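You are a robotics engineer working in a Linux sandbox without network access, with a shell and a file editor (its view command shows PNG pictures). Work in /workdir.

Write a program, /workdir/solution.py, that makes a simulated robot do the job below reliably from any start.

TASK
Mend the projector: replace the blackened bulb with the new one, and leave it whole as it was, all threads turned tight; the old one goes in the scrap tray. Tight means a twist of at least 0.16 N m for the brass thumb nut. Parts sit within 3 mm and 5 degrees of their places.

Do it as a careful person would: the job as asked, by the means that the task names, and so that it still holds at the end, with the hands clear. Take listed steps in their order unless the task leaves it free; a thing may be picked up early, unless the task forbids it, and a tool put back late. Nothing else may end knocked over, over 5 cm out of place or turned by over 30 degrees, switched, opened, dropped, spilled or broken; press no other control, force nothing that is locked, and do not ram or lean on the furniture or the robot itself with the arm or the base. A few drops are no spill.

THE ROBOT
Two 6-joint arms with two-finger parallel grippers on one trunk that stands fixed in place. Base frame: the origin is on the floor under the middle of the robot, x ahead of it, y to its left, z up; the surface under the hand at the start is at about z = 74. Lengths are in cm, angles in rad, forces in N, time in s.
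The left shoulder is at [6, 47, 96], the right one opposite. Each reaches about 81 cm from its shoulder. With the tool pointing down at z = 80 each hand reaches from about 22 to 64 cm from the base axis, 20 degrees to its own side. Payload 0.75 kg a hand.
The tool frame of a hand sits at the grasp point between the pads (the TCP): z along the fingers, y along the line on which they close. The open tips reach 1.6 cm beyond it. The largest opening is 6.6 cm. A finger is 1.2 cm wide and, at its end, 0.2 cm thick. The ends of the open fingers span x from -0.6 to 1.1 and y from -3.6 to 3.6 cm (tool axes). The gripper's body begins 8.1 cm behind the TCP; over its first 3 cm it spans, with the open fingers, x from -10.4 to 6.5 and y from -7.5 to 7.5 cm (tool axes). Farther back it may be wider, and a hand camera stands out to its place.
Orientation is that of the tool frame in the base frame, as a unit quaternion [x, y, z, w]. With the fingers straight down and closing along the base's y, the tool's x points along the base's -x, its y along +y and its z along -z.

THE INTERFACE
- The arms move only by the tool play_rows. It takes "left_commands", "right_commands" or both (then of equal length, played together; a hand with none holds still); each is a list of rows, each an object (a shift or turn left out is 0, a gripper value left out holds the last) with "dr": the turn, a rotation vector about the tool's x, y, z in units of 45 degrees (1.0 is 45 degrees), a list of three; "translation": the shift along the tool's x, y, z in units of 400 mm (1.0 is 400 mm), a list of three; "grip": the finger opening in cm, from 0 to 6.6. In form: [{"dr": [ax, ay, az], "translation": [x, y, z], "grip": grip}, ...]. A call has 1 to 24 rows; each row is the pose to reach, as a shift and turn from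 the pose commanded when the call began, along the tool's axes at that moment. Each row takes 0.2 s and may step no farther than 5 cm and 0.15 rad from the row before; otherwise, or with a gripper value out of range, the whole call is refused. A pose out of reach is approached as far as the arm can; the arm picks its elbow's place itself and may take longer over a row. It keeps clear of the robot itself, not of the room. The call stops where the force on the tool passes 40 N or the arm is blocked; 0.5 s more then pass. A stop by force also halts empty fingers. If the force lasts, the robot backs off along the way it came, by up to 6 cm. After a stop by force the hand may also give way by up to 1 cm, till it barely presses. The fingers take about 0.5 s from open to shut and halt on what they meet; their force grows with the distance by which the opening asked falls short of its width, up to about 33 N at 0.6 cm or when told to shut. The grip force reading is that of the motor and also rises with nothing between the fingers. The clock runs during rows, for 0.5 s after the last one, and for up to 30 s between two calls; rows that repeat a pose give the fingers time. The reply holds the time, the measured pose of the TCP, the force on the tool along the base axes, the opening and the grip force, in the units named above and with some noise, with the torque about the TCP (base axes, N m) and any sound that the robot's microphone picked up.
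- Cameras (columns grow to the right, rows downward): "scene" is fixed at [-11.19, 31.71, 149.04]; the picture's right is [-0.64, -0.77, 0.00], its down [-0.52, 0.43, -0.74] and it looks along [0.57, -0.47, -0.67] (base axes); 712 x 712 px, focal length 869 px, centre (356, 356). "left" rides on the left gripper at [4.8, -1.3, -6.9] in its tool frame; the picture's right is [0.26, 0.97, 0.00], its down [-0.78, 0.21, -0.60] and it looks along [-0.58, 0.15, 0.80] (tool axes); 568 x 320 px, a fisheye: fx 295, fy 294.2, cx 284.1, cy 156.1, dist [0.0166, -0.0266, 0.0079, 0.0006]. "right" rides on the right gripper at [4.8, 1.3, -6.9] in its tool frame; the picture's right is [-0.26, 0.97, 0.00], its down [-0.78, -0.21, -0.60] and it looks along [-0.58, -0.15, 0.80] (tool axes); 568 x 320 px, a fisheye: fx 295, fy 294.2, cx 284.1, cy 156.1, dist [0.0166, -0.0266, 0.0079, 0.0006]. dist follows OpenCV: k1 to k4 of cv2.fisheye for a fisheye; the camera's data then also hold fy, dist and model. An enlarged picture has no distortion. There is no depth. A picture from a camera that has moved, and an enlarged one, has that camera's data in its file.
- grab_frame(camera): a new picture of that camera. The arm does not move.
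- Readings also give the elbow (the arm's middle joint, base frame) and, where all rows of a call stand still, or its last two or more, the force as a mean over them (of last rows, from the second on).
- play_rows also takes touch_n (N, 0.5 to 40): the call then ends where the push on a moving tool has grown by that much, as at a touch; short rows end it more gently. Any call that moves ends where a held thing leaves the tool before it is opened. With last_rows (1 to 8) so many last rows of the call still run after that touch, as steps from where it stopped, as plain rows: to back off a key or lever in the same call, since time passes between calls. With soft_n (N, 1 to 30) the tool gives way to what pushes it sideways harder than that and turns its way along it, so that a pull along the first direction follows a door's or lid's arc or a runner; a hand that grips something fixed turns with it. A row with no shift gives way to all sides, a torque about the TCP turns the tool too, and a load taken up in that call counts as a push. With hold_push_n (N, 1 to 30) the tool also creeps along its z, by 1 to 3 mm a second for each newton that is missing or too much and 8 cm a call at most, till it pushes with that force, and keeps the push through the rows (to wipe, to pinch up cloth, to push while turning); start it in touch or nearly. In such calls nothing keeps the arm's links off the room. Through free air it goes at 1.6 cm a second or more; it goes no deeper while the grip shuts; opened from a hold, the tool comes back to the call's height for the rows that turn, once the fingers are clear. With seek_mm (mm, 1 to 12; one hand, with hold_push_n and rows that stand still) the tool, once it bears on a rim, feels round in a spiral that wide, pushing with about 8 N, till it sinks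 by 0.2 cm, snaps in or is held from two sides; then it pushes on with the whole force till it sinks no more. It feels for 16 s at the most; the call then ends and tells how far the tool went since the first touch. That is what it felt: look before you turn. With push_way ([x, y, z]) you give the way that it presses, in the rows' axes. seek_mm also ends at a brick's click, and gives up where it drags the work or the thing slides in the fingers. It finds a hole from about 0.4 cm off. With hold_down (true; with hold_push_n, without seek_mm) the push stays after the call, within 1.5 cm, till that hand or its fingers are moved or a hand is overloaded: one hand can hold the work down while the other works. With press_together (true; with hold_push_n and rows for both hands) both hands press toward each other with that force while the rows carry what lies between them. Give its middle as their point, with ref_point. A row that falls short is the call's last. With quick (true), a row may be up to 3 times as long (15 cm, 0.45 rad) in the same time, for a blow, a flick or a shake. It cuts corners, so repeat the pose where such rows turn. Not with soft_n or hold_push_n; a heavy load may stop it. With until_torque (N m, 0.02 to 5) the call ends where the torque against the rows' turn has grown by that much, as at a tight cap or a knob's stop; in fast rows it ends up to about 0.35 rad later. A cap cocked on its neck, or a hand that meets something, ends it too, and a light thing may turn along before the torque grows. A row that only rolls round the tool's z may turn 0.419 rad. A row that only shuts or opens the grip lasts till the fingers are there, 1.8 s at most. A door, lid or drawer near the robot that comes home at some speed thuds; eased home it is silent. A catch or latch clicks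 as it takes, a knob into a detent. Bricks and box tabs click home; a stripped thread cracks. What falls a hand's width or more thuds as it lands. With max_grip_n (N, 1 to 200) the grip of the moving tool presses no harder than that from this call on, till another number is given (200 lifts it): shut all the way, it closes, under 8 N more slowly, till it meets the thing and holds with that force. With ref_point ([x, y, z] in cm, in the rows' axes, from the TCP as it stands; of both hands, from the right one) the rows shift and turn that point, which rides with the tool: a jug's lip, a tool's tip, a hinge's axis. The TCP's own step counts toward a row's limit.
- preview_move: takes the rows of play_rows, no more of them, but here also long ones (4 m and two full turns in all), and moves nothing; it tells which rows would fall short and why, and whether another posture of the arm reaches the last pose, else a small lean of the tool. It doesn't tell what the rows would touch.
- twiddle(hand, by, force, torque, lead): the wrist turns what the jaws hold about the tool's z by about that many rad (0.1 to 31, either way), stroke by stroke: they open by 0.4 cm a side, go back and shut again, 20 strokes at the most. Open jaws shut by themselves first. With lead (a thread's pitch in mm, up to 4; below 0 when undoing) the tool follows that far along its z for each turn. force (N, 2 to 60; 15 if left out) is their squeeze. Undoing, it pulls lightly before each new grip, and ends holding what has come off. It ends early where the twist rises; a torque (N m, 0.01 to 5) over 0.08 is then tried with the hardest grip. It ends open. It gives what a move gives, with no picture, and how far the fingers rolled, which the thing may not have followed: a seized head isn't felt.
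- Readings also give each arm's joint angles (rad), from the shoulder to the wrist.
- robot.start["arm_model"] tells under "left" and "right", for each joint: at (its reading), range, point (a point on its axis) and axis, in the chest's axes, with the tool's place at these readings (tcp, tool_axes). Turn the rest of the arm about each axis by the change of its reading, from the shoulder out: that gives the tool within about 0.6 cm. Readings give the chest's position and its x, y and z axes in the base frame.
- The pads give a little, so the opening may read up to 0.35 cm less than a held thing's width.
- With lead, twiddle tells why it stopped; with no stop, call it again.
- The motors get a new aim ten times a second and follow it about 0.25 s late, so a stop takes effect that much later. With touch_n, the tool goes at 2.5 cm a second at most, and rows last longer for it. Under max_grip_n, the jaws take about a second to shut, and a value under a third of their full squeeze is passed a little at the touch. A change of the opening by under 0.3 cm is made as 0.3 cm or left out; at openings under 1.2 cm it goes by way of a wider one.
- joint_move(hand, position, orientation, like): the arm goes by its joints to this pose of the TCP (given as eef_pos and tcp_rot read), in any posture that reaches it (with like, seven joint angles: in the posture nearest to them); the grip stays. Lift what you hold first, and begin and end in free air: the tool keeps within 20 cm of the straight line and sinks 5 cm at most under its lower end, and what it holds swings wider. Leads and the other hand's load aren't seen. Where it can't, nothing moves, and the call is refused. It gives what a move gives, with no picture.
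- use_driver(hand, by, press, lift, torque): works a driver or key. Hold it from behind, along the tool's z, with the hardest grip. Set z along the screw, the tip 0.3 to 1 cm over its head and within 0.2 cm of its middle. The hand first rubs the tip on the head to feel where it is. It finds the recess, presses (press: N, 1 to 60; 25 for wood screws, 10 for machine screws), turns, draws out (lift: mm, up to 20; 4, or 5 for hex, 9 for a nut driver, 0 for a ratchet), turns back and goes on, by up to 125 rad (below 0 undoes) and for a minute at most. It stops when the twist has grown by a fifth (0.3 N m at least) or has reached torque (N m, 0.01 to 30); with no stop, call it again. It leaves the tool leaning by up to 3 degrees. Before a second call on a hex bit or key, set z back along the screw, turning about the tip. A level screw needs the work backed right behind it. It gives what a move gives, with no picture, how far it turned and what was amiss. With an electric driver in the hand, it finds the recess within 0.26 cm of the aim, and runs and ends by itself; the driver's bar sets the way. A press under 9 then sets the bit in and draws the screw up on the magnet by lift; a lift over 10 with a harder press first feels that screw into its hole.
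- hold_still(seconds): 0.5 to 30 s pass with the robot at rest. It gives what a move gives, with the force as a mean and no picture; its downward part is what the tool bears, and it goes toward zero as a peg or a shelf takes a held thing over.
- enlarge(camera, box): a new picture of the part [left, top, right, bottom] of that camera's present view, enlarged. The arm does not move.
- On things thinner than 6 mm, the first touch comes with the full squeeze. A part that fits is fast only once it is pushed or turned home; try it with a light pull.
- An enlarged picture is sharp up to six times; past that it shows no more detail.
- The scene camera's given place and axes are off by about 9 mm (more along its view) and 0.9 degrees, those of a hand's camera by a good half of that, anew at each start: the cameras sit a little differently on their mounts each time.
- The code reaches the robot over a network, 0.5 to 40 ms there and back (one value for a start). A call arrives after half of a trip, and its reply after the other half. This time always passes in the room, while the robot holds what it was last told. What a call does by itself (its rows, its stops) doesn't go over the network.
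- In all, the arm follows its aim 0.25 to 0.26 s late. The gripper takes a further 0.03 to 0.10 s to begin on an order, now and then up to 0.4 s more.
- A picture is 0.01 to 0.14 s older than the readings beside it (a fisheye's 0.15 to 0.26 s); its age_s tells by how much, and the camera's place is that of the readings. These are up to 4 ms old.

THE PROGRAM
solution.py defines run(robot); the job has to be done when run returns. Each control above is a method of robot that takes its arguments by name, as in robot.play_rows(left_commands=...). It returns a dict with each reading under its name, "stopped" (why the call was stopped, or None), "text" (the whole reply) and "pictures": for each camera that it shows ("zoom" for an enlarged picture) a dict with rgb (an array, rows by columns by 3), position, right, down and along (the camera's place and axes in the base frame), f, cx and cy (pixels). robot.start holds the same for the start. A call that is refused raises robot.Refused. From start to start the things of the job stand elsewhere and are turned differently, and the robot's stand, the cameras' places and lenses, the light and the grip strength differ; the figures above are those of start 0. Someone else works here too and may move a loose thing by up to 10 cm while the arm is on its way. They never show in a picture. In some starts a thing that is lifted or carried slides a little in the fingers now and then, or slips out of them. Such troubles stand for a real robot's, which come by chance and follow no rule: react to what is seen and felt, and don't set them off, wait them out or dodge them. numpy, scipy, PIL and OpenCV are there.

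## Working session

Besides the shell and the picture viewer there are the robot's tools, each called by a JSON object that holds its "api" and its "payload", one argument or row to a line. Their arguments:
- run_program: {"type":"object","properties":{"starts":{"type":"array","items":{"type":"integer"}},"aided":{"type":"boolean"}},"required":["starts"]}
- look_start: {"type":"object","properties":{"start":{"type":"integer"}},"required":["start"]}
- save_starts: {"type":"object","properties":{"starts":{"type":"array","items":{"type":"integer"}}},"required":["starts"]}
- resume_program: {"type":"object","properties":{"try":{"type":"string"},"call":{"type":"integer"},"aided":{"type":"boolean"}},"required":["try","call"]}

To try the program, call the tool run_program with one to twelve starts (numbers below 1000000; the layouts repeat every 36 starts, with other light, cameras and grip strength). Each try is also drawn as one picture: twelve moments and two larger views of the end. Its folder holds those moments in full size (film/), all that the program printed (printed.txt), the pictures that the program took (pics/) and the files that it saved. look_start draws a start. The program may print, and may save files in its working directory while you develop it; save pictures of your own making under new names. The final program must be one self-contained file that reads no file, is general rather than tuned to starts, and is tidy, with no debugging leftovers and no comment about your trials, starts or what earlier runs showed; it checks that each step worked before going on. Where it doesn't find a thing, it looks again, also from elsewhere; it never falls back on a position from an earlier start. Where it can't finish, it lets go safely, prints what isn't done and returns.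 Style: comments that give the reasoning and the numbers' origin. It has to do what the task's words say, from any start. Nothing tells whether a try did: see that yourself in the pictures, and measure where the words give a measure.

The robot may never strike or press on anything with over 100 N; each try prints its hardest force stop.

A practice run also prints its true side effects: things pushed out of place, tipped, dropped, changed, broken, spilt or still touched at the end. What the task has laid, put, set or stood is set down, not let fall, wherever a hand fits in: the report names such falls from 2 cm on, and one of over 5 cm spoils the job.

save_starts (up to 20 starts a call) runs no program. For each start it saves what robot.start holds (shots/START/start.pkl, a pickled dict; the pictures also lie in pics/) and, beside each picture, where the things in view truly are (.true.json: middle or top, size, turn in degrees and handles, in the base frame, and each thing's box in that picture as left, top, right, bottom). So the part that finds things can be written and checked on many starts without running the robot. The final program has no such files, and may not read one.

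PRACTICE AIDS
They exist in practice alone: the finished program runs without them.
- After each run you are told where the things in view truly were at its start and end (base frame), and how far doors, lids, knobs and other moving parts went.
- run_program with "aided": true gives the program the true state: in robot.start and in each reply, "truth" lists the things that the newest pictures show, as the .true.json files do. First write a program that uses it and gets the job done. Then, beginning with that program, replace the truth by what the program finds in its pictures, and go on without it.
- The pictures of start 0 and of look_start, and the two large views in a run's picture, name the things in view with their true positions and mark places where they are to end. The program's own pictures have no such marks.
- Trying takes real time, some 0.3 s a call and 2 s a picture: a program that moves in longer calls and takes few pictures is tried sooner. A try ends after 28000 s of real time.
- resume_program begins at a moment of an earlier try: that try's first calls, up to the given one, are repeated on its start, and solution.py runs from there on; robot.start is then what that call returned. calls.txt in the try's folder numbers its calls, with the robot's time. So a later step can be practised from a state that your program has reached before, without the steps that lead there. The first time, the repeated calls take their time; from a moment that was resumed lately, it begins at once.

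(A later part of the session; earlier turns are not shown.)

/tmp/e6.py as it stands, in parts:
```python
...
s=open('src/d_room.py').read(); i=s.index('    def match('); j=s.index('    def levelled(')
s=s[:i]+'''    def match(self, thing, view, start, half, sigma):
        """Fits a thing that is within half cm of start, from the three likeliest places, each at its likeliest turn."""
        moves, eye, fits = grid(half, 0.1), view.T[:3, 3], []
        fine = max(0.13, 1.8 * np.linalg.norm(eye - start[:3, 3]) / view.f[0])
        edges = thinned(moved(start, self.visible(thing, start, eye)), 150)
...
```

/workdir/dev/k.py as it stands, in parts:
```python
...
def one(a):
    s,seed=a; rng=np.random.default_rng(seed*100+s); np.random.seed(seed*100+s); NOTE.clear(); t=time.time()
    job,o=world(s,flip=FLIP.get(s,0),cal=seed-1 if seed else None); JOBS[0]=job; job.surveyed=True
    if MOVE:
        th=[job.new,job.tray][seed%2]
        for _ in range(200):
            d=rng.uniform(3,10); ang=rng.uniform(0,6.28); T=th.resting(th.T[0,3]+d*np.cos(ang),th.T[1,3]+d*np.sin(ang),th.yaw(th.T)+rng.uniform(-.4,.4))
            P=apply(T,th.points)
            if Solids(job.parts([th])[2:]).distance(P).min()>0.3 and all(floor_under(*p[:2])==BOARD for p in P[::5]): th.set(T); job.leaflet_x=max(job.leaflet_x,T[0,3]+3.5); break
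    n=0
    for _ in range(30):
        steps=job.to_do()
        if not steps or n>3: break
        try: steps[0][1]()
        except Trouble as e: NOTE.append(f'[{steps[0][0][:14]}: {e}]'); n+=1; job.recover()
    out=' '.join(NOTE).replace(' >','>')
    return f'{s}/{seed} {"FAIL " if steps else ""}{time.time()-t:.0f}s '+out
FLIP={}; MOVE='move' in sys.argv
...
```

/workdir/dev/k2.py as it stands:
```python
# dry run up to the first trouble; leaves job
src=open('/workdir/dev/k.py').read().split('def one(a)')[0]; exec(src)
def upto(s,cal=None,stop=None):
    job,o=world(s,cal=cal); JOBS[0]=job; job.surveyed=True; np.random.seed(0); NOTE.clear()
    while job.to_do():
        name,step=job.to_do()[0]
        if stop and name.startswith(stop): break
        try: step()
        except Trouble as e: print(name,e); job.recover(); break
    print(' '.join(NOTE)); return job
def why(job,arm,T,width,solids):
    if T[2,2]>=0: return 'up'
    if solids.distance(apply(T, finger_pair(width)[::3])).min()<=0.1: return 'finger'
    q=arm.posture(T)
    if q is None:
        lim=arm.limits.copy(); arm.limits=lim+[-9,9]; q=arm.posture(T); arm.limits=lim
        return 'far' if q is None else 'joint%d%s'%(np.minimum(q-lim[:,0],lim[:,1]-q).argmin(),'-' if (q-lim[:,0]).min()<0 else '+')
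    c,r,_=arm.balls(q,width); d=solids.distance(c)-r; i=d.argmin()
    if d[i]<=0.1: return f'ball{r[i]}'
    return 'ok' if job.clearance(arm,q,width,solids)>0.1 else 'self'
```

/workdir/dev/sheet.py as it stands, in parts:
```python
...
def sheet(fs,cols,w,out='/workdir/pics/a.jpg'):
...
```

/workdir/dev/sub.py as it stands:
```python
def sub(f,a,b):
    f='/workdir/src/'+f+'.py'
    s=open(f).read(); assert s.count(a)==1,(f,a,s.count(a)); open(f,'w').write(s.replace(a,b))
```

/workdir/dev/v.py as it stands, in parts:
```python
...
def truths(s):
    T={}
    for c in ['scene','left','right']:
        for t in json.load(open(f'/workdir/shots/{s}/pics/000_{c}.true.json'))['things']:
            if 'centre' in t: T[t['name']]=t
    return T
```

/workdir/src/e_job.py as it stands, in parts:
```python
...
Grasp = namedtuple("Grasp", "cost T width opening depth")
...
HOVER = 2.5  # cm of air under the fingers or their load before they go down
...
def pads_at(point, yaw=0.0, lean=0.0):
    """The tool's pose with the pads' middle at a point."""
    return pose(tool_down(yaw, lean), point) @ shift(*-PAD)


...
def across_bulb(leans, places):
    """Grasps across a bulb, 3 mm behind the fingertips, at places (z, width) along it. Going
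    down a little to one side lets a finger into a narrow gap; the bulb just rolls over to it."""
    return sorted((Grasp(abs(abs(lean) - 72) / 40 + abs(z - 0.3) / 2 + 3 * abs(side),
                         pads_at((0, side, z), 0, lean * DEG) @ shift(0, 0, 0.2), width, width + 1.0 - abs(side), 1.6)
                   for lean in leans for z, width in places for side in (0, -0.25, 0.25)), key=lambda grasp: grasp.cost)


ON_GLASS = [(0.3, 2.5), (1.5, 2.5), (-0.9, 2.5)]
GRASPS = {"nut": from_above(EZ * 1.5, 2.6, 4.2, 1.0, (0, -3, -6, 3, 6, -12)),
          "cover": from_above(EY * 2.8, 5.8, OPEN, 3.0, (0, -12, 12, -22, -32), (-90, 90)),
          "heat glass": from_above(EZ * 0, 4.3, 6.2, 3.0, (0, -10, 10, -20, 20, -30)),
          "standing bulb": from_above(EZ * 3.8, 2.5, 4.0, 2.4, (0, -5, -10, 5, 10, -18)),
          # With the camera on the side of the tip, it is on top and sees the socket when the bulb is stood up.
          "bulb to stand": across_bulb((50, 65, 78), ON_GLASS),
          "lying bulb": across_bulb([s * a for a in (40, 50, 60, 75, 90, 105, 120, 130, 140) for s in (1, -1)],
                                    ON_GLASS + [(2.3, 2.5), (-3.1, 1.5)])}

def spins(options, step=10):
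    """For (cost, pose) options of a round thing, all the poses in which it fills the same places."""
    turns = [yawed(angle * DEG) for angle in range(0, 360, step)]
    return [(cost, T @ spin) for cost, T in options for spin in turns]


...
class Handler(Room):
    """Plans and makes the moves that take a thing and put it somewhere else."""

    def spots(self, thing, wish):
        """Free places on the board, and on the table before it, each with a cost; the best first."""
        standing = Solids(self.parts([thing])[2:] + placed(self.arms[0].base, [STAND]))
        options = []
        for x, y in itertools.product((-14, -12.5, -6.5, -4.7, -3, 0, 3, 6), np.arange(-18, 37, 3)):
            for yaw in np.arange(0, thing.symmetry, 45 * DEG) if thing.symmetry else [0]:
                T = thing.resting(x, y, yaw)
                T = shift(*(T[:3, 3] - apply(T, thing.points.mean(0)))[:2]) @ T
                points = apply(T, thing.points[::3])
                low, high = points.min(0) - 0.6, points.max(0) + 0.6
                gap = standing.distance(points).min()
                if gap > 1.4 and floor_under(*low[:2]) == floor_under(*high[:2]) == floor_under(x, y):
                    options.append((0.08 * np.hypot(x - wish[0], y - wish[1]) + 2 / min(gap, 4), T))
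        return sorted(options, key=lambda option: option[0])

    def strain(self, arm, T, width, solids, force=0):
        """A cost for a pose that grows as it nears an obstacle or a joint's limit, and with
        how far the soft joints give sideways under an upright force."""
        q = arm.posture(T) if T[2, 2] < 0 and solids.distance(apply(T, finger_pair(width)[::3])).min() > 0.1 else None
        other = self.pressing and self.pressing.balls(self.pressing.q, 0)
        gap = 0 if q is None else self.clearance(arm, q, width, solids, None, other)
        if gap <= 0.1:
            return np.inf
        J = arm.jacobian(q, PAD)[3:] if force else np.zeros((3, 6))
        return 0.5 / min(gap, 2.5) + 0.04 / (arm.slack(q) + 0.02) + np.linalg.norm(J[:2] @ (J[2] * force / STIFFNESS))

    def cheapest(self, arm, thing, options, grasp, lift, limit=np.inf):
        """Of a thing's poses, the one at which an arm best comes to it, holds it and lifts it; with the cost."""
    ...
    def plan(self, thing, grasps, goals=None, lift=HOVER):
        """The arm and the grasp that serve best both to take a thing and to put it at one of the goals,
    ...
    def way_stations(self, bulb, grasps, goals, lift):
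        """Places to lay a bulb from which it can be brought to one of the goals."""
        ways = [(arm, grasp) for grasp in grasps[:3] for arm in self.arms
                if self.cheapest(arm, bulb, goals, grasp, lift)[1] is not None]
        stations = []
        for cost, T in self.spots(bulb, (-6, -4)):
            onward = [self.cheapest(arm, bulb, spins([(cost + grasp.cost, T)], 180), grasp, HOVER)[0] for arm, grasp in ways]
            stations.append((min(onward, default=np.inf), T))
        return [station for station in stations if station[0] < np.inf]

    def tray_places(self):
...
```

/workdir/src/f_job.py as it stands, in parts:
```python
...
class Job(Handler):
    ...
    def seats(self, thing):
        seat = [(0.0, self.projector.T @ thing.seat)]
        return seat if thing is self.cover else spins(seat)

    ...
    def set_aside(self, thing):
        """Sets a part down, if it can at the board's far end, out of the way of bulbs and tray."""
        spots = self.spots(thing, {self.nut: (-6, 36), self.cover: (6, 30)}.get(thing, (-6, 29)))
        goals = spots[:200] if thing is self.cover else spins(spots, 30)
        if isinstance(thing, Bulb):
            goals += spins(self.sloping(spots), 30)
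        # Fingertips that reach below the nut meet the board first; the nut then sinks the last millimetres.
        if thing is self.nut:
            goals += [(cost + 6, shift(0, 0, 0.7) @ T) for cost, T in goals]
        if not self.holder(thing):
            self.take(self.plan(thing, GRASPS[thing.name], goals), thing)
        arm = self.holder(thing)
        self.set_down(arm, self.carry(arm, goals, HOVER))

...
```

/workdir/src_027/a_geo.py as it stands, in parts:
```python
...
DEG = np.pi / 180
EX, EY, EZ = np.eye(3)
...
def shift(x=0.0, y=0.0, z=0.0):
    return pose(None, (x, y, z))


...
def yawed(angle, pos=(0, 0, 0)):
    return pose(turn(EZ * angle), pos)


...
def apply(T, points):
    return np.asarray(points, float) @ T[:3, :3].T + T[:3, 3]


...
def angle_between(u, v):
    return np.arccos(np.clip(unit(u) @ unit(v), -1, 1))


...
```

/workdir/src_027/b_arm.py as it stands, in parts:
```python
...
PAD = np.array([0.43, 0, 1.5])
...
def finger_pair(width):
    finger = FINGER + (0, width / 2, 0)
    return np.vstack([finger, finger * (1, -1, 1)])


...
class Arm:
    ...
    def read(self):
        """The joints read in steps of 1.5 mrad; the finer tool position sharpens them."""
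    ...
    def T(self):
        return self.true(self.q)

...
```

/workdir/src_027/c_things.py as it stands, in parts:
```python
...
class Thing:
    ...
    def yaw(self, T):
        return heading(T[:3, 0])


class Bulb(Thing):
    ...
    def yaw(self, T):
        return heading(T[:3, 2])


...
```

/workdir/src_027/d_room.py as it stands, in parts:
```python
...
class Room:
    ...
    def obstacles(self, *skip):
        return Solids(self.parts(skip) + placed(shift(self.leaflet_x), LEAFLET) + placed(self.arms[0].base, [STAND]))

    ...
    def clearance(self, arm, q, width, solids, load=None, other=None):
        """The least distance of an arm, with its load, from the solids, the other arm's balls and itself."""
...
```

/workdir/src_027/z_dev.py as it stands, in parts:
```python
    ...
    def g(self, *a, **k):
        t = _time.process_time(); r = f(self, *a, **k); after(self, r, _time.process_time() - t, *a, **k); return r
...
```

View /workdir/runs/022_start80/film.png

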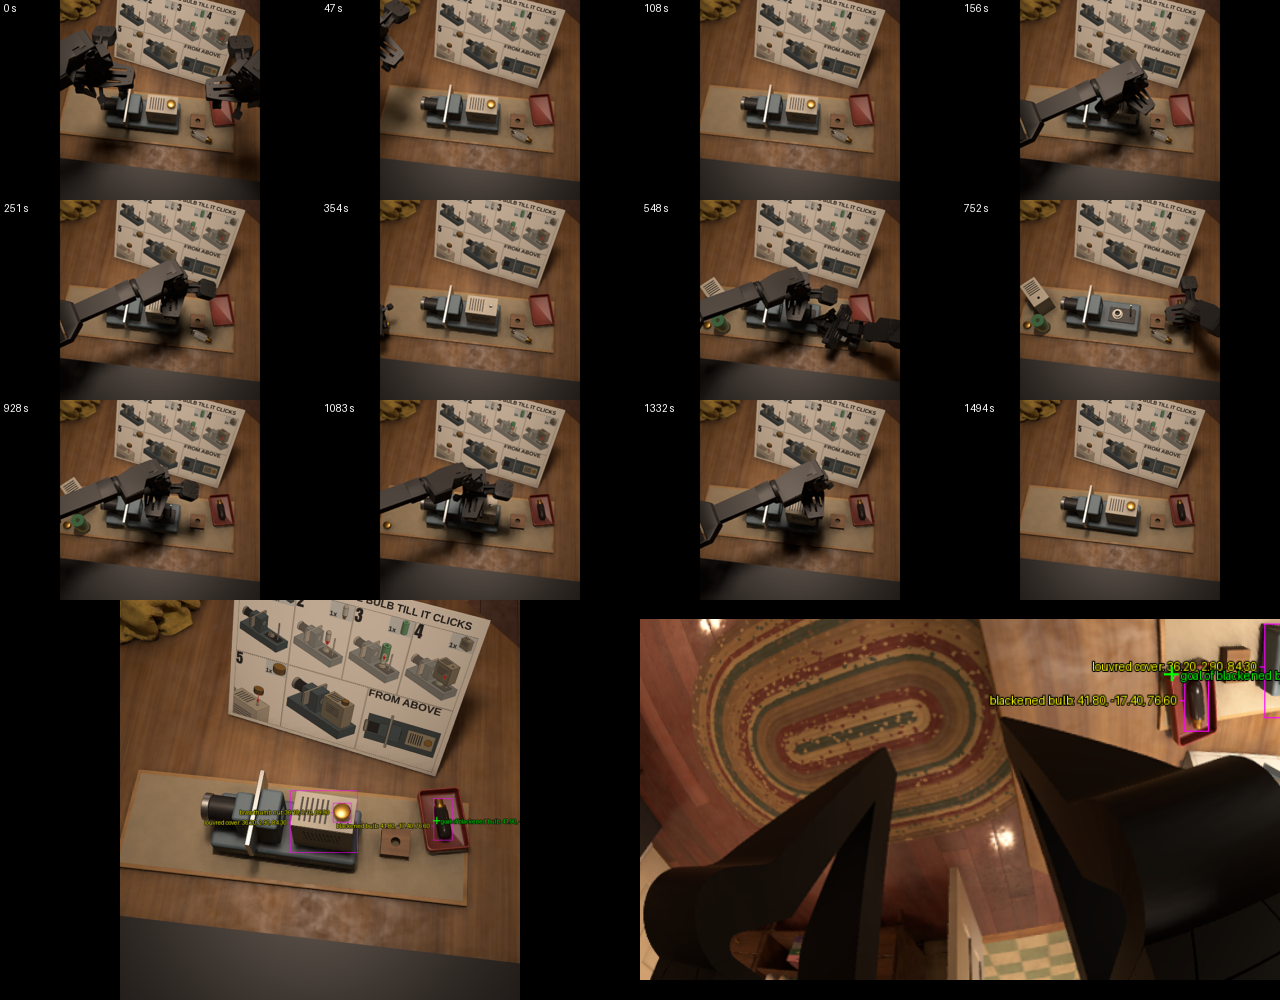

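View /workdir/runs/029_start8/pics/000_scene.png

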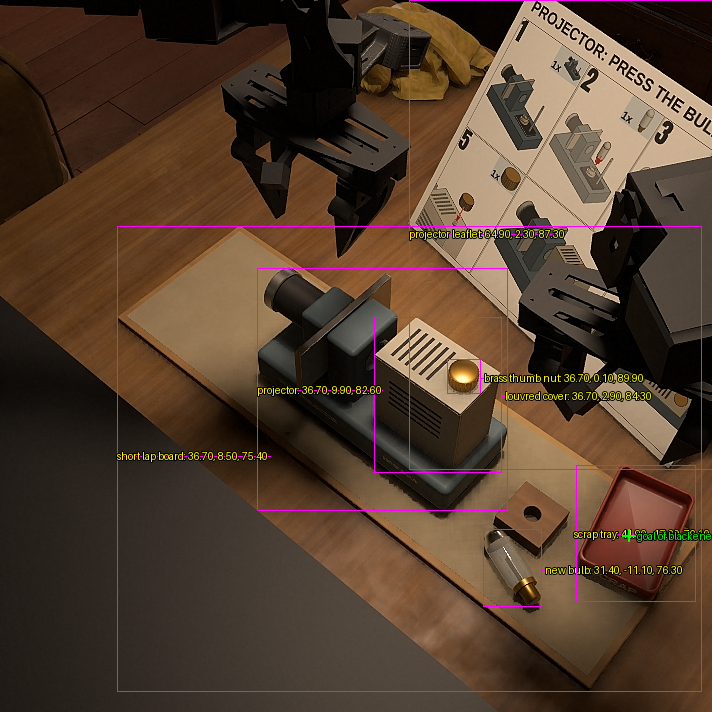

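```bash
cd /workdir; cat > /tmp/a.py <<'EOF'
exec(open('/workdir/dev/k2.py').read())
job=upto(26); b=job.new; print(b.T[:3,3], b.yaw(b.T)/DEG, job.leaflet_x)
st=job.way_stations(b,GRASPS['bulb to stand'],job.seats(b),b.lift); print(len(st))
print([(round(c,1),*T[:2,3].round().tolist(),round(b.yaw(T)/DEG)) for c,T in sorted(st,key=lambda s:s[0])[:60]])
p=job.plan(b,GRASPS['lying bulb']); print(p.cost,p.arm and p.arm.side)
S=job.obstacles(b)
for arm in job.arms:
    print(arm.side,Counter(why(job,arm,X@g.T,g.opening,S) for g in GRASPS['lying bulb'] for _,X in spins([(0,b.T)])))
EOF
OMP_NUM_THREADS=1 python3 /tmp/a.py
```

```text
stand the new bulb in the socket neither hand can get at the new bulb
nut:L >(-7,36) cov:L >(1,31) hea:L >(-7,30) old:L >(-12,36) old:L >(-7,-9) old:R >(-0,-18)
[ 5.1  -4.8  76.25] 167.0 14.5
1
[(np.float64(8.2), -12.0, 36.0, 45)]
2.9683369451937978 right
left Counter({'up': 4860, 'finger': 4169, 'far': 535, 'ball1.8': 59, 'joint1+': 31, 'joint1-': 16, 'joint2-': 13, 'ball2.2': 9, 'ball3.8': 9, 'joint4-': 8, 'ok': 4, 'ball0.0': 2, 'ball4.2': 2, 'joint5+': 2, 'joint5-': 1})
right Counter({'up': 4860, 'finger': 4169, 'far': 296, 'ball1.8': 108, 'ok': 89, 'ball2.2': 50, 'ball0.0': 36, 'joint1+': 34, 'joint2-': 25, 'joint1-': 20, 'joint4-': 20, 'joint5+': 6, 'ball3.8': 4, 'joint5-': 3})
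```

View /workdir/shots/26/pics/000_scene.png

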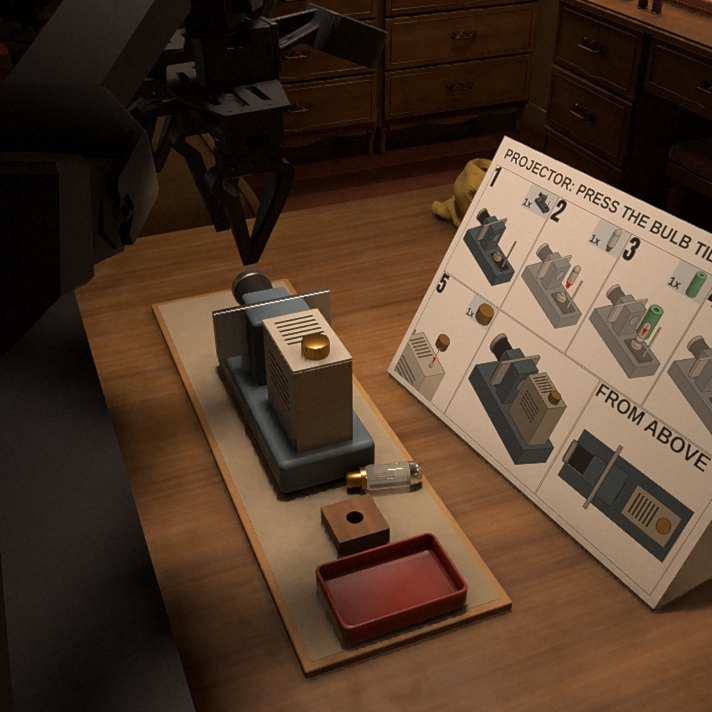

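```bash
cd /workdir; cat > /tmp/e1.py <<'EOF'
exec(open('dev/sub.py').read())
sub('e_job','''        ways = [(arm, grasp) for grasp in grasps[:3] for arm in self.arms
                if self.cheapest(arm, bulb, goals, grasp, lift)[1] is not None]
        stations = []
        for cost, T in self.spots(bulb, (-6, -4)):
            onward = [self.cheapest(arm, bulb, spins([(cost + grasp.cost, T)], 180), grasp, HOVER)[0] for arm, grasp in ways]
            stations.append((min(onward, default=np.inf), T))
        return [station for station in stations if station[0] < np.inf]
''','''        ways = [(arm, grasp) for grasp in grasps[:8] for arm in self.arms
                if self.cheapest(arm, bulb, goals, grasp, lift)[1] is not None]
        stations = []
        for cost, T in self.spots(bulb, (-6, -4)):
            best = np.inf
            for arm, grasp in ways:
                # The hand comes from above, or from a little to either side.
                options = [(cost + grasp.cost, T @ yawed(angle * DEG)) for angle in (180, 160, 200)]
                best = self.cheapest(arm, bulb, options, grasp, HOVER, best)[0]
            stations.append((best, T))
        return [station for station in stations if station[0] < np.inf]
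''')
sub('e_job','(-14, -12.5, -6.5, -4.7, -3, 0, 3, 6), np.arange(-18, 37, 3)','(-14, -12.5, -7.3, -6, -4.7, -3, 0, 3, 4.7, 6, 7.3), np.arange(-18, 37, 3)')
sub('f_job','spots[:200] if','spots[:250] if')
p='/workdir/dev/k.py'; s=open(p).read()
s=s.replace("flip=FLIP.get(s,0)","flip=seed%2").replace("[job.new,job.tray][seed%2]","[job.new,job.tray][seed//2%2]")
open(p,'w').write(s)
EOF
python3 /tmp/e1.py; sed -n 1,140p src/a_geo.py;  OMP_NUM_THREADS=1 timeout 570 python3 dev/k.py 0,1,2,3 8 26 | cut -c1-200
```

```text
"""Changes the bulb of a slide projector.

Steps: unscrew the thumb nut; set nut, cover and heat glass aside; pull the blackened bulb while
the other hand holds the projector down, and lay it in the tray; stand the new bulb in the socket
and press it till it clicks; put glass and cover back; turn the nut tight.

The joints' readings are off by degrees, so each arm is first calibrated against the cover's
louvres, and each thing is located by the hand's own camera just before the hand acts on it.
All poses are 4 x 4 matrices in cm. The world frame has its origin on the floor under the
projector's stud, y toward the lens and z up, as the projector stood at the beginning.
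The things' dimensions were measured in calibrated pictures of them.
"""

import itertools
from collections import Counter, namedtuple

import cv2
import numpy as np
from scipy.optimize import least_squares
from scipy.spatial.distance import cdist
from scipy.spatial.transform import Rotation

DEG = np.pi / 180
EX, EY, EZ = np.eye(3)


class Trouble(Exception):
    """A step did not work."""


# ------------------------------------------------------------------ geometry

def pose(rot=None, pos=(0, 0, 0)):
    T = np.eye(4)
    if rot is not None:
        T[:3, :3] = rot
    T[:3, 3] = pos
    return T


def shift(x=0.0, y=0.0, z=0.0):
    return pose(None, (x, y, z))


def turn(vec):
    return cv2.Rodrigues(np.asarray(vec, float))[0]


def yawed(angle, pos=(0, 0, 0)):
    return pose(turn(EZ * angle), pos)


def inv(T):
    return pose(T[:3, :3].T, -T[:3, :3].T @ T[:3, 3])


def rotvec(R):
    return Rotation.from_matrix(R).as_rotvec()


def unit(v):
    v = np.asarray(v, float)
    return v / (np.linalg.norm(v, axis=-1, keepdims=True) + 1e-12)


def apply(T, points):
    return np.asarray(points, float) @ T[:3, :3].T + T[:3, 3]


def nearest_rotation(M):
    u, _, vt = np.linalg.svd(M)
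    return u @ vt


def nudge(T, x):
    """T turned by x[:3] about its own origin and shifted by x[3:], in the outer axes."""
    return pose(turn(x[:3]) @ T[:3, :3], T[:3, 3] + x[3:])


def between(A, B):
    """The nudge that takes A to B."""
    return np.r_[rotvec(B[:3, :3] @ A[:3, :3].T), B[:3, 3] - A[:3, 3]]


def angle_between(u, v):
    return np.arccos(np.clip(unit(u) @ unit(v), -1, 1))


def angle_about(axis, u, v):
    """The turn about an axis that takes u toward v."""
    return np.arctan2(np.linalg.det([axis, u, v]), u @ v - (u @ axis) * (v @ axis))


def heading(v):
    return np.arctan2(v[1], v[0])


def tool_down(yaw=0.0, lean=0.0):
    """Fingers down; the camera looks toward the compass angle yaw. A positive lean swings
    the wrist that way too, so that the camera, which then is on top, looks more steeply down."""
    return turn(EZ * yaw) @ np.diag([-1.0, 1.0, -1.0]) @ turn(EY * lean)


def tipped(toward, angle):
    """The turn that tips an upright thing's top toward a compass angle."""
    return turn(np.array([-np.sin(toward), np.cos(toward), 0]) * angle)


def box(x0, x1, y0, y1, z0, z1):
    return shift((x0 + x1) / 2, (y0 + y1) / 2, (z0 + z1) / 2), ((x1 - x0) / 2, (y1 - y0) / 2, (z1 - z0) / 2), False


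def cylinder(radius, z0, z1, y=0.0):
    return shift(0, y, (z0 + z1) / 2), (radius, radius, (z1 - z0) / 2), True


def placed(T, parts):
    return [(T @ at, half, is_round) for at, half, is_round in parts]


def fill(part, step):
    """Points on the faces of a box or cylinder, about step cm apart."""
    at, half, is_round = part
    grid = np.stack(np.meshgrid(*(np.linspace(-1, 1, int(2 * h / step) + 2) for h in half)), -1).reshape(-1, 3)
    grid = grid[np.abs(grid).max(1) > 0.99]
    if is_round:
        grid[:, :2] = unit(grid[:, :2]) * np.abs(grid[:, :2]).max(1, keepdims=True)
    return apply(at, grid * half)


class Solids:
    """Boxes and cylinders, for distances and lines of sight."""

    def __init__(self, parts):
        inverses = np.array([inv(at) for at, _, _ in parts])
        self.rot, self.pos = inverses[:, :3, :3].reshape(-1, 3).T, inverses[:, :3, 3].ravel()
        self.half = np.array([half for _, half, _ in parts], float)
        self.round = np.array([is_round for _, _, is_round in parts])

    def distance(self, points):
8/0 28s nut:L>(-6,36) cov:L>(5,36) hea:L>(-6,30) old:L>(-12,36) old:L>(-13,-6) old:R>(5,-18) new:R>(-7,-12) new:R new:L hea:L cov:L nut:L
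26/0 28s nut:L>(-6,36) cov:L>(5,36) hea:L>(-6,30) old:L>(-12,36) old:L>(-7,-9) old:R>(-0,-18) new:R>(-7,-6) new:R new:L hea:L cov:L nut:L
8/1 24s nut:L>(-6,36) cov:L>(5,36) hea:L>(-6,30) old:L>(-12,36) old:L>(-13,-6) old:R>(5,-18) new:R new:L hea:L cov:L nut:L
26/1 26s nut:L>(-6,36) cov:L>(5,36) hea:L>(-6,30) old:L>(-12,36) old:L>(-7,-9) old:R>(-0,-18) new:R>(-7,-6) new:R new:L hea:L cov:L nut:L
8/2 29s nut:L>(-6,36) cov:L>(5,36) hea:L>(-6,30) old:L>(-12,36) old:L>(-13,-6) old:R>(5,-18) new:R>(-7,-9) new:R new:L hea:L cov:L nut:L
26/2 27s nut:L>(-6,36) cov:L>(5,36) hea:L>(-6,30) old:L>(-12,36) old:L>(-7,-9) old:R>(-0,-18) new:R>(-7,-6) new:R new:L hea:L cov:L nut:L
8/3 24s nut:L>(-6,36) cov:L>(5,36) hea:L>(-6,30) old:L>(-12,36) old:L>(-13,-6) old:R>(5,-18) new:R new:L hea:L cov:L nut:L
26/3 26s nut:L>(-6,36) cov:L>(5,36) hea:L>(-6,30) old:L>(-12,36) old:L>(-7,-9) old:R>(-0,-18) new:R>(-7,-6) new:R new:L hea:L cov:L nut:L
```

```bash
cd /workdir; cat > /tmp/a.py <<'EOF'
exec(open('/workdir/dev/k2.py').read())
ims=[np.array(Image.open(f'/workdir/shots/{s}/pics/000_scene.png').convert('RGB'))[::1,::1] for s in (19,)]
sheet(ims,1)
T=truths(19); print(T['projector leaflet'])
EOF
OMP_NUM_THREADS=1 python3 /tmp/a.py; for r in 022_start91 021_start55 020_start55; do echo $r; grep -E "=====|plan|pinch|advance|TROUBLE|travel|search" runs/$r/trace.txt | awk '/===== 8/{p=1} /===== 9/{p=0} p' | cut -c1-150; done 2>/dev/null | head -60
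```

```text
022_start91
[344 657s] ===== 8 stand the new bulb in the socket
[344 657s] plan new bulb inf 0.2s None
[344 657s] plan new bulb inf 0.5s None
[344 657s] plan new bulb inf 0.6s None
[344 657s] TROUBLE neither hand can get at the new bulb
[347 667s] ===== 1 find the new bulb
[348 672s] travel right [-24.13 -58.3  106.06] q [-0.08 -0.5   2.04  0.04  1.56 -0.04] err [-0.05  0.18 -0.12] 0.1s
[350 678s] travel left [ 2.09  1.51 91.66] q [0.63 0.76 0.89 0.03 1.25 0.78] err [-0.03 -0.26 -0.28] 0.1s
[351 678s] search new bulb True [10.25  0.28 75.88] 3.2s [ 9.78  0.09 75.73] rot [-101.11   13.19  133.7 ]
[351 678s] ===== 8 stand the new bulb in the socket
[351 678s] plan new bulb inf 0.1s None
[351 678s] plan new bulb 10.5 0.9s ('left', 'lean 60', array([0.08, 0.29, 1.4 ]))
[352 686s] travel left [ 7.82  2.09 81.28] q [0.49 0.94 0.93 0.35 0.91 0.27] err [-0.1   0.11  0.09] 0.1s
[353 686s] TROUBLE the new bulb is not where it was
[356 691s] ===== 1 find the new bulb
[357 694s] travel left [ 1.63  1.37 91.85] q [0.63 0.75 0.92 0.05 1.24 0.77] err [ 0.2  -0.06 -0.51] 0.1s
[358 694s] search new bulb True [ 9.78  0.09 76.06] 3.5s [ 9.9   0.07 75.75] rot [-100.48   13.06  134.2 ]
[358 694s] ===== 8 stand the new bulb in the socket
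[358 694s] plan new bulb 8.5 0.2s ('left', 'lean 50', array([ 0.06,  0.29, -1.03]))
[358 694s] plan new bulb 10.0 0.9s ('left', 'lean 60', array([0.08, 0.29, 1.4 ]))
[359 703s] travel left [ 7.99  2.06 81.32] q [0.49 0.97 0.87 0.34 0.95 0.27] err [ 0.1  -0.13  0.09] 0.1s
[371 718s]  advance left [ 8.68  0.51 77.97] short -0.43 F [-4.5  2.4  0.5] err [-0.48  0.67 -0.81]
[372 719s] pinch new bulb 2.36 pad in thing [0.43 0.03 1.78]
[379 737s] travel left [-14.26  -1.23  79.62] q [ 0.85  0.65  1.52  0.11  0.89 -0.71] err [-0.15  0.02 -0.13] 1.8s
[391 754s]  advance left [-14.24  -1.24  76.33] short 0.47 F [-0.7  1.6  5. ] err [ 0.13 -0.18  0.45]
[395 758s] plan new bulb 2.4 0.4s ('left', 'lean 78', array([ 0.2 , -0.  ,  0.26]))
[396 762s] travel left [-14.09  -1.42  80.7 ] q [ 0.82  0.58  1.61  0.24  0.77 -0.81] err [ 0.04 -0.23  0.32] 0.1s
[410 779s]  advance left [-14.07  -2.23  76.71] short 0.06 F [ 0.9 -0.2  2.3] err [0.05 0.06 0.05]
[411 780s] pinch new bulb 2.36 pad in thing [ 0.21 -0.06  0.29]
[416 794s] travel left [-2.07  4.24 87.41] q [ 0.91  0.64  1.91 -2.01  1.   -0.51] err [-0.01  0.03  0.03] 2.3s
[423 801s]  advance left [-2.01  4.23 86.21] short 0.04 F [-2.2  3.3  2.9] err [ 0.03 -0.07  0.04]
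[435 816s]  advance left [-2.18  4.43 83.88] short 0.69 F [-2.3  1.4  8.5] err [ 0.08 -0.06  0.69]
021_start55
[299 599s] ===== 8 stand the new bulb in the socket
[299 599s] plan new bulb inf 0.2s None
[299 599s] plan new bulb 10.3 1.1s ('left', 'lean 75', array([0.19, 0.03, 0.25]))
[300 610s] travel right [-24.18 -58.29 106.17] q [-0.08 -0.5   2.05  0.03  1.56 -0.04] err [ 0.01  0.13 -0.02] 0.1s
[302 618s] travel left [ 7.53  1.6  81.27] q [ 0.55  0.98  0.82  0.16  1.   -2.88] err [-0.02 -0.3   0.1 ] 0.2s
[316 635s]  advance left [ 8.43  0.66 77.38] short -0.06 F [-10.9   7.3   1.4] err [ 0.04  0.06 -0.07]
[317 637s] pinch new bulb 2.38 pad in thing [ 0.27 -0.    0.23]
[323 649s] travel left [-15.46  -3.    78.88] q [ 1.01  0.64  1.6  -0.32  0.75 -1.85] err [ 0.2   0.27 -0.02] 0.6s
[331 659s]  advance left [-15.47  -2.99  75.58] short 1.09 F [-2.8  3.9  6.8] err [0.03 0.05 1.09]
[335 664s] plan new bulb 2.3 0.5s ('left', 'lean 78', array([ 0.2 , -0.  ,  0.26]))
[337 672s] travel left [-15.34  -2.2   80.75] q [ 0.97  0.6   1.58 -0.17  0.83  1.14] err [-0.22  0.15 -0.06] 0.1s
[348 686s]  advance left [-14.55  -2.23  76.66] short 0.01 F [-2.6  2.7  1. ] err [-0.07 -0.02 -0.  ]
[349 688s] pinch new bulb 2.34 pad in thing [0.23 0.03 0.22]
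[354 701s] travel left [-1.42  4.32 87.3 ] q [ 0.91  0.67  1.87 -1.96  1.02 -0.55] err [ 0.05 -0.06  0.04] 0.9s
[361 707s]  advance left [-1.47  4.5  86.1 ] short -0.03 F [-2.3  2.8  2.3] err [-0.02 -0.14 -0.03]
[372 722s]  advance left [-1.44  4.48 83.74] short 0.88 F [-4.6  3.4  6.6] err [0.02 0.01 0.88]
020_start55Traceback (most recent call last):
  File "/tmp/a.py", line 4, in <module>
    T=truths(19); print(T['projector leaflet'])
                        ~^^^^^^^^^^^^^^^^^^^^^
KeyError: 'projector leaflet'
```

View /workdir/pics/a.jpg

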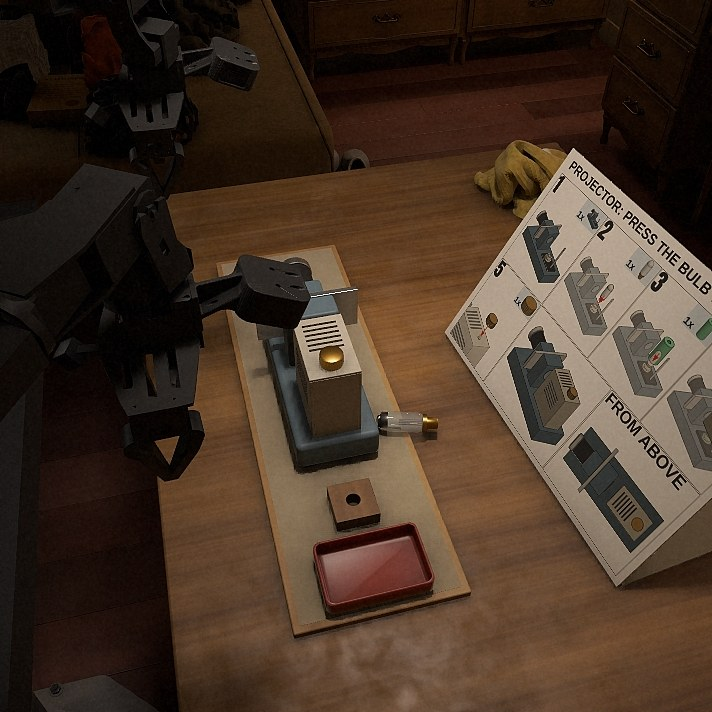

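```bash
cd /workdir; cat > /tmp/a.py <<'EOF'
exec(open('/workdir/dev/k2.py').read())
for cal in (0,2):
    job=upto(19,cal,'stand'); b=job.new; arm=job.arms[0]; job.leaflet_x+=3; print(b.T[:3,3], b.yaw(b.T)/DEG, job.leaflet_x, arm.base[:3,3], arm.mount[:3,3])
    S=job.obstacles(b)
    for lean in (45,55,65,75,85,-45,-55,-65,-75,-85):
      for z in (-0.9,0.3,1.5,2.3):
        g=across_bulb([lean],[(z,2.5)])[0]; row=[]
        for a in range(-20,41,5):
            T=b.T@yawed((180+a)*DEG)@g.T
            w=[why(job,arm,X,wd,S) for X,wd in ((T,g.opening),(shift(0,0,2.5)@T,2.5),(T@shift(0,0,-4.1),g.opening))]
            k=next((i for i in range(3) if w[i]!='ok'),0); row.append((w[k].replace('joint','j').replace('ball','b').replace('finger','fi')+"'"*k).ljust(5))
        if z in(-0.9,1.5): print(f'{lean:4d} {z:4.1f}',*row)
EOF
OMP_NUM_THREADS=1 python3 /tmp/a.py
```

```text
nut:L >(-6,36) cov:L >(5,30) hea:L >(-6,30) old:L >(-0,-18)
[ 9.4   0.2  76.25] 160.0 15.899999999999999 [-52.54  -9.98  -0.24] [ 4.72 -1.43 -6.63]
  45 -0.9 b2.2  b2.2  b2.2  b2.2  j4-   j4-   j4-   j4-   j4-   j4-   j4-   b3.8  b3.8 
  45  1.5 fi    fi    fi    fi    fi    fi    j4-   j4-   j4-   j4-   fi    fi    fi   
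  55 -0.9 b2.2  b3.8  b3.8  b2.2  b2.2  b2.2  b2.2  b2.2  b2.2  b1.8  b1.8  b3.8  b3.8 
  55  1.5 fi    fi    fi    b2.2  b1.8  b2.2  b2.2  b2.2  b2.2  b1.8  fi    fi    fi   
  65 -0.9 j2-   j2-   j1-   j1+   j1+   b2.2  b2.2  b2.2  b2.2  b1.8  b1.8  b3.8  b3.8 
  65  1.5 j1+   b2.2  b1.8  b1.8  b2.2  b2.2  b2.2  b2.2  b2.2  b1.8  fi    fi    fi   
  75 -0.9 far   far   far   far   far   far   far   far   j2-   j2-   j2-   j2-   j1-  
  75  1.5 far   far   j2-   j2-   j2-   j1+   j1+   b2.2  b2.2  b2.2  fi    fi    fi   
  85 -0.9 far   far   far   far   far   far   far   far   far   far   far   far   far  
  85  1.5 far   far   far   far   far   far   far   far   far   far   fi    fi    fi   
 -45 -0.9 up    up    up    up    up    up    up    up    up    up    up    up    up   
 -45  1.5 up    up    up    up    up    up    up    up    up    up    up    up    up   
 -55 -0.9 up    up    up    up    up    up    up    up    up    up    up    up    up   
 -55  1.5 up    up    up    up    up    up    up    up    up    up    up    up    up   
 -65 -0.9 up    up    up    up    up    up    up    up    up    up    up    up    up   
 -65  1.5 up    up    up    up    up    up    up    up    up    up    up    up    up   
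 -75 -0.9 up    up    up    up    up    up    up    up    up    up    up    up    up   
 -75  1.5 up    up    up    up    up    up    up    up    up    up    up    up    up   
 -85 -0.9 up    up    up    up    up    up    up    up    up    up    up    up    up   
 -85  1.5 up    up    up    up    up    up    up    up    up    up    up    up    up   
nut:L >(-6,36) cov:L >(5,30) hea:L >(-6,30) old:L >(-0,-18)
[ 9.4   0.2  76.25] 160.0 15.899999999999999 [-52.05  -9.97  -0.28] [ 4.59 -0.88 -6.4 ]
  45 -0.9 b2.2  b2.2  b2.2  b2.2  j4-   j4-   j4-   j4-   j4-   j4-   j4-   j4-   b3.8 
  45  1.5 fi    fi    fi    fi    fi    fi    j4-   j4-   j4-   j4-   fi    fi    fi   
  55 -0.9 b2.2  b3.8  b3.8  b2.2  b2.2  b2.2  b2.2  b2.2  b2.2  b1.8  b1.8  b3.8  b3.8 
  55  1.5 fi    fi    fi    b2.2  b2.2  b2.2  b2.2  j4-   j4-   b1.8  fi    fi    fi   
  65 -0.9 j2-   j1-   j1+   b1.8  b2.2  b2.2  b2.2  b2.2  b2.2  b1.8  b1.8  b3.8  b3.8 
  65  1.5 b1.8  b1.8  b1.8  b1.8  b2.2  b2.2  b2.2  b2.2  b2.2  b2.2  fi    fi    fi   
  75 -0.9 far   far   far   far   far   far   far   j2-   j2-   j2-   j1-   j1-   j1-  
  75  1.5 far   far   j2-   j2-   j1+   b2.2  b2.2  b2.2  b2.2  b2.2  fi    fi    fi   
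  85 -0.9 far   far   far   far   far   far   far   far   far   far   far   far   far  
  85  1.5 far   far   far   far   far   far   far   far   far   far   fi    fi    fi   
 -45 -0.9 up    up    up    up    up    up    up    up    up    up    up    up    up   
 -45  1.5 up    up    up    up    up    up    up    up    up    up    up    up    up   
 -55 -0.9 up    up    up    up    up    up    up    up    up    up    up    up    up   
 -55  1.5 up    up    up    up    up    up    up    up    up    up    up    up    up   
 -65 -0.9 up    up    up    up    up    up    up    up    up    up    up    up    up   
 -65  1.5 up    up    up    up    up    up    up    up    up    up    up    up    up   
 -75 -0.9 up    up    up    up    up    up    up    up    up    up    up    up    up   
 -75  1.5 up    up    up    up    up    up    up    up    up    up    up    up    up   
 -85 -0.9 up    up    up    up    up    up    up    up    up    up    up    up    up   
 -85  1.5 up    up    up    up    up    up    up    up    up    up    up    up    up   
```

```bash
cd /workdir; sed -i 's/for lean in (45,55,65,75,85,-45,-55,-65,-75,-85)/for lean in (-45,-50,-55,-60,-65,-70,-75,-80)/; s/(180+a)/(a)/; s/for cal in (0,2)/for cal in (0,)/' /tmp/a.py; echo "print(arm.limits)" >> /tmp/a.py; OMP_NUM_THREADS=1 python3 /tmp/a.py
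```

```text
nut:L >(-6,36) cov:L >(5,30) hea:L >(-6,30) old:L >(-0,-18)
[ 9.4   0.2  76.25] 160.0 15.899999999999999 [-52.54  -9.98  -0.24] [ 4.72 -1.43 -6.63]
 -45 -0.9 fi    fi    fi    fi    fi    fi    fi    fi    fi    fi    fi    fi    fi   
 -45  1.5 fi    fi    fi    fi    fi    fi    fi    fi    fi    fi    fi    fi    fi   
 -50 -0.9 fi    fi    fi    fi    fi    fi    j4-   fi    j4-   fi    fi    fi    fi   
 -50  1.5 fi    fi    fi    fi    fi    fi    fi    fi    fi    fi    fi    fi    fi   
 -55 -0.9 fi    fi    fi    b3.8  b1.8  b1.8  b1.8  j5-   j5+   b3.8  b3.8  b3.8  fi   
 -55  1.5 fi    fi    fi    fi    fi    fi    fi    fi    fi    fi    fi    fi    fi   
 -60 -0.9 fi    b3.8  b3.8  b3.8  b1.8  b1.8  b1.8  j5-   j5+   b1.8  b1.8  b3.8  b3.8 
 -60  1.5 fi    fi    fi    fi    fi    fi    fi    fi    fi    fi    fi    fi    fi   
 -65 -0.9 j1-   j1-   j1+   b1.8  b1.8  b1.8'' j5-   j5-   j5+   j5+   b1.8  b1.8  b1.8 
 -65  1.5 fi    fi    fi    fi    fi    fi    fi    fi    j5+   fi    fi    fi    fi   
 -70 -0.9 far   far   j2-   j2-   j1-   j1+   j5-   j5-   j5-   j5+   j5+   j1+   j1+  
 -70  1.5 fi    fi    fi    fi    fi    fi    j5-   j5-   j5+   fi    fi    fi    fi   
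 -75 -0.9 far   far   far   far   far   far   j2-   j2-   j5-   j5-   j5-   j1-   j1-  
 -75  1.5 fi    fi    fi    j1-   j1+   b1.8'' j5-   j5-   j5-   j5+   fi    fi    fi   
 -80 -0.9 far   far   far   far   far   far   far   far   far   far   far   far   far  
 -80  1.5 fi    far   far   far   j2-   j2-   j2-   j5-   j5-   j5+   fi    fi    fi   
[[-2.95  2.95]
 [-1.72  1.12]
 [ 0.62  3.01]
 [-2.95  2.95]
 [ 0.3   2.1 ]
 [-2.95  2.95]]
```

```bash
cd /workdir; cat > /tmp/e1.py <<'EOF'
exec(open('dev/sub.py').read())
sub('e_job','''    """Grasps across a bulb, 3 mm behind the fingertips, at places (z, width) along it. Going
    down a little to one side lets a finger into a narrow gap; the bulb just rolls over to it."""
    return sorted((Grasp(abs(abs(lean) - 72) / 40 + abs(z - 0.3) / 2 + 3 * abs(side),
                         pads_at((0, side, z), 0, lean * DEG) @ shift(0, 0, 0.2), width, width + 1.0 - abs(side), 1.6)
                   for lean in leans for z, width in places for side in (0, -0.25, 0.25)), key=lambda grasp: grasp.cost)
''','''    """Grasps across a bulb, 3 mm behind the fingertips, at places (z, width) along it. In a tight spot
    the fingers may go down a little to one side, or askew; the bulb then just rolls or turns to them."""
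    return sorted((Grasp(abs(abs(lean) - 72) / 40 + abs(z - 0.3) / 2 + 3 * abs(side) + abs(skew) / 12,
                         pads_at((0, side, z), 0, lean * DEG) @ yawed(skew * DEG, PAD + 0.2 * EZ) @ shift(*-PAD),
                         width, width + 1.0 - abs(side) + abs(skew) / 40, 1.6)
                   for lean in leans for z, width in places for side, skew in ((0, 0), (-0.25, 0), (0.25, 0), (0, -16), (0, 16))),
                  key=lambda grasp: grasp.cost)
''')
sub('e_job','''across_bulb([s * a for a in (40, 50, 60, 75, 90, 105, 120, 130, 140) for s in (1, -1)],
                                    ON_GLASS + [(2.3, 2.5), (-3.1, 1.5)])}''','''across_bulb([s * a for a in (58, 67, 75, 90, 105, 113, 122) for s in (1, -1)],
                                    ON_GLASS + [(2.3, 2.5), (-3.1, 1.5)])}''')
EOF
python3 /tmp/e1.py; cat > /tmp/a.py <<'EOF'
exec(open('/workdir/dev/k2.py').read())
for cal in range(8):
    job=upto(19,cal,'stand'); b=job.new; arm=job.arms[0]
    for dx in (0,3):
        job.leaflet_x+=dx; out=[]
        for g in GRASPS['lying bulb']:
            c,T=job.cheapest(arm,b,spins([(0,b.T)]),g,HOVER)
            if T is not None: out.append((round(float(c+g.cost),1),round(float(c),1),round(angle_between(g.T[:3,2],-EZ)/DEG*np.sign(-g.T[0,2])),round(float(apply(g.T,PAD)[2]),1),round(np.arcsin(g.T[2,1])/DEG)))
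        print(cal,dx,len(out),sorted(out)[:4],flush=True)
EOF
OMP_NUM_THREADS=1 python3 /tmp/a.py | grep -v nut:
```

```text
0 0 3 [(7.2, 6.5, 67, -1.0, 0), (7.7, 6.3, 67, -1.0, 0), (8.3, 6.8, 67, -1.0, 0)]
0 3 4 [(7.2, 6.5, 67, -1.0, 0), (7.6, 6.1, 67, -1.0, 0), (8.0, 4.6, 58, -3.2, 14), (8.3, 6.8, 67, -1.0, 0)]
1 0 3 [(7.4, 6.6, 67, -1.0, 0), (7.8, 6.4, 67, -1.0, 0), (8.5, 7.0, 67, -1.0, 0)]
1 3 4 [(7.4, 6.6, 67, -1.0, 0), (7.7, 6.2, 67, -1.0, 0), (8.0, 4.6, 58, -3.2, 14), (8.5, 7.0, 67, -1.0, 0)]
2 0 3 [(6.2, 4.7, 67, -1.0, 0), (6.4, 5.7, 67, -1.0, 0), (7.0, 5.6, 67, -1.0, 0)]
2 3 3 [(6.1, 4.6, 67, -1.0, 0), (6.1, 5.4, 67, -1.0, 0), (7.0, 5.6, 67, -1.0, 0)]
3 0 0 []
3 3 0 []
4 0 3 [(6.7, 6.0, 67, -1.0, 0), (7.2, 5.8, 67, -1.0, 0), (8.8, 7.3, 67, -1.0, 0)]
4 3 4 [(6.7, 6.0, 67, -1.0, 0), (7.2, 5.8, 67, -1.0, 0), (7.4, 4.0, 58, -3.2, 14), (8.8, 7.3, 67, -1.0, 0)]
5 0 5 [(5.9, 3.8, 67, -1.0, -15), (6.1, 4.6, 67, -1.0, 0), (6.3, 5.5, 67, -1.0, 0), (6.7, 5.2, 67, -1.0, 0)]
5 3 6 [(5.3, 3.8, 67, -1.0, 0), (5.4, 4.7, 67, -1.0, 0), (5.9, 3.8, 67, -1.0, -15), (6.7, 5.2, 67, -1.0, 0)]
6 0 0 []
6 3 1 [(8.8, 5.4, 58, -3.2, 14)]
7 0 0 []
7 3 0 []
```

```bash
cd /workdir; cat > /tmp/e1.py <<'EOF'
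exec(open('dev/sub.py').read())
sub('e_job','''finger_pair(width)[::3])).min() > 0.1 else None''','''finger_pair(width))).min() > 0.1 else None''')
sub('e_job','''self.clearance(arm, q, width, solids, None, other)
''','''self.clearance(arm, q, width, solids, None, other) + self.daring
''')
sub('e_job','''    """Plans and makes the moves that take a thing and put it somewhere else."""
''','''    """Plans and makes the moves that take a thing and put it somewhere else."""

    daring = 0.0  # cm by which the balls round a hand's body may dip into things; they are 0.9 cm too big
''')
EOF
python3 /tmp/e1.py; sed -i 's/for dx in (0,3):/for dx,job.daring in ((0,0.5),(3,0.9)):/' /tmp/a.py;  OMP_NUM_THREADS=1 python3 /tmp/a.py | grep -v nut:
```

```text
0 0 14 [(4.1, 3.4, 67, -1.0, 0), (4.6, 3.2, 67, -1.0, 0), (5.1, 3.6, 67, -1.0, 0), (5.3, 3.2, 67, -1.0, -15)]
0 3 23 [(3.4, 2.7, 67, -1.0, 0), (4.0, 3.4, 75, 1.4, 0), (4.1, 2.6, 67, -1.0, 0), (4.3, 2.8, 67, -1.0, 0)]
1 0 13 [(4.1, 3.4, 67, -1.0, 0), (4.7, 3.2, 67, -1.0, 0), (5.2, 3.7, 67, -1.0, 0), (5.4, 3.3, 67, -1.0, -15)]
1 3 22 [(3.5, 2.8, 67, -1.0, 0), (4.1, 3.5, 75, 1.4, 0), (4.2, 2.7, 67, -1.0, 0), (4.3, 2.8, 67, -1.0, 0)]
2 0 10 [(3.5, 2.7, 67, -1.0, 0), (4.0, 2.6, 67, -1.0, 0), (4.3, 2.8, 67, -1.0, 0), (4.8, 2.7, 67, -1.0, -15)]
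2 3 23 [(2.9, 2.1, 67, -1.0, 0), (3.6, 2.1, 67, -1.0, 0), (3.6, 2.9, 75, 1.4, 0), (3.7, 2.2, 67, -1.0, 0)]
3 0 6 [(4.9, 4.2, 67, -1.0, 0), (5.3, 3.9, 67, -1.0, 0), (6.1, 4.6, 67, -1.0, 0), (8.5, 5.1, 58, -3.2, 14)]
3 3 13 [(3.6, 2.9, 67, -1.0, 0), (4.3, 2.8, 67, -1.0, 0), (4.5, 3.0, 67, -1.0, 0), (4.7, 2.7, 67, -1.0, 15)]
4 0 14 [(3.7, 3.0, 67, -1.0, 0), (4.2, 2.7, 67, -1.0, 0), (4.5, 3.0, 67, -1.0, 0), (4.6, 3.2, 75, 1.4, 0)]
4 3 25 [(3.0, 2.3, 67, -1.0, 0), (3.3, 2.6, 75, 1.4, 0), (3.6, 2.2, 67, -1.0, 0), (3.9, 2.4, 67, -1.0, 0)]
5 0 13 [(4.0, 3.2, 67, -1.0, 0), (4.5, 3.0, 67, -1.0, 0), (4.8, 2.8, 67, -1.0, -15), (5.1, 3.6, 67, -1.0, 0)]
5 3 24 [(3.1, 3.0, 67, 0.2, 0), (3.3, 2.6, 67, -1.0, 0), (3.8, 2.9, 67, 0.2, 0), (3.9, 3.2, 75, 1.4, 0)]
6 0 13 [(5.6, 4.2, 75, 1.4, 0), (5.6, 4.9, 67, -1.0, 0), (5.7, 5.0, 75, 1.4, 0), (5.9, 4.4, 67, -1.0, 0)]
6 3 21 [(3.9, 3.1, 67, -1.0, 0), (4.2, 3.5, 75, 1.4, 0), (4.3, 3.3, 75, 2.2, 0), (4.5, 3.0, 67, -1.0, 0)]
7 0 6 [(4.2, 3.4, 67, -1.0, 0), (4.7, 3.2, 67, -1.0, 0), (5.2, 3.7, 67, -1.0, 0), (6.1, 4.1, 67, -1.0, -15)]
7 3 19 [(3.4, 2.6, 67, -1.0, 0), (4.0, 2.6, 67, -1.0, 0), (4.2, 2.7, 67, -1.0, 0), (4.6, 2.6, 67, -1.0, 15)]
```

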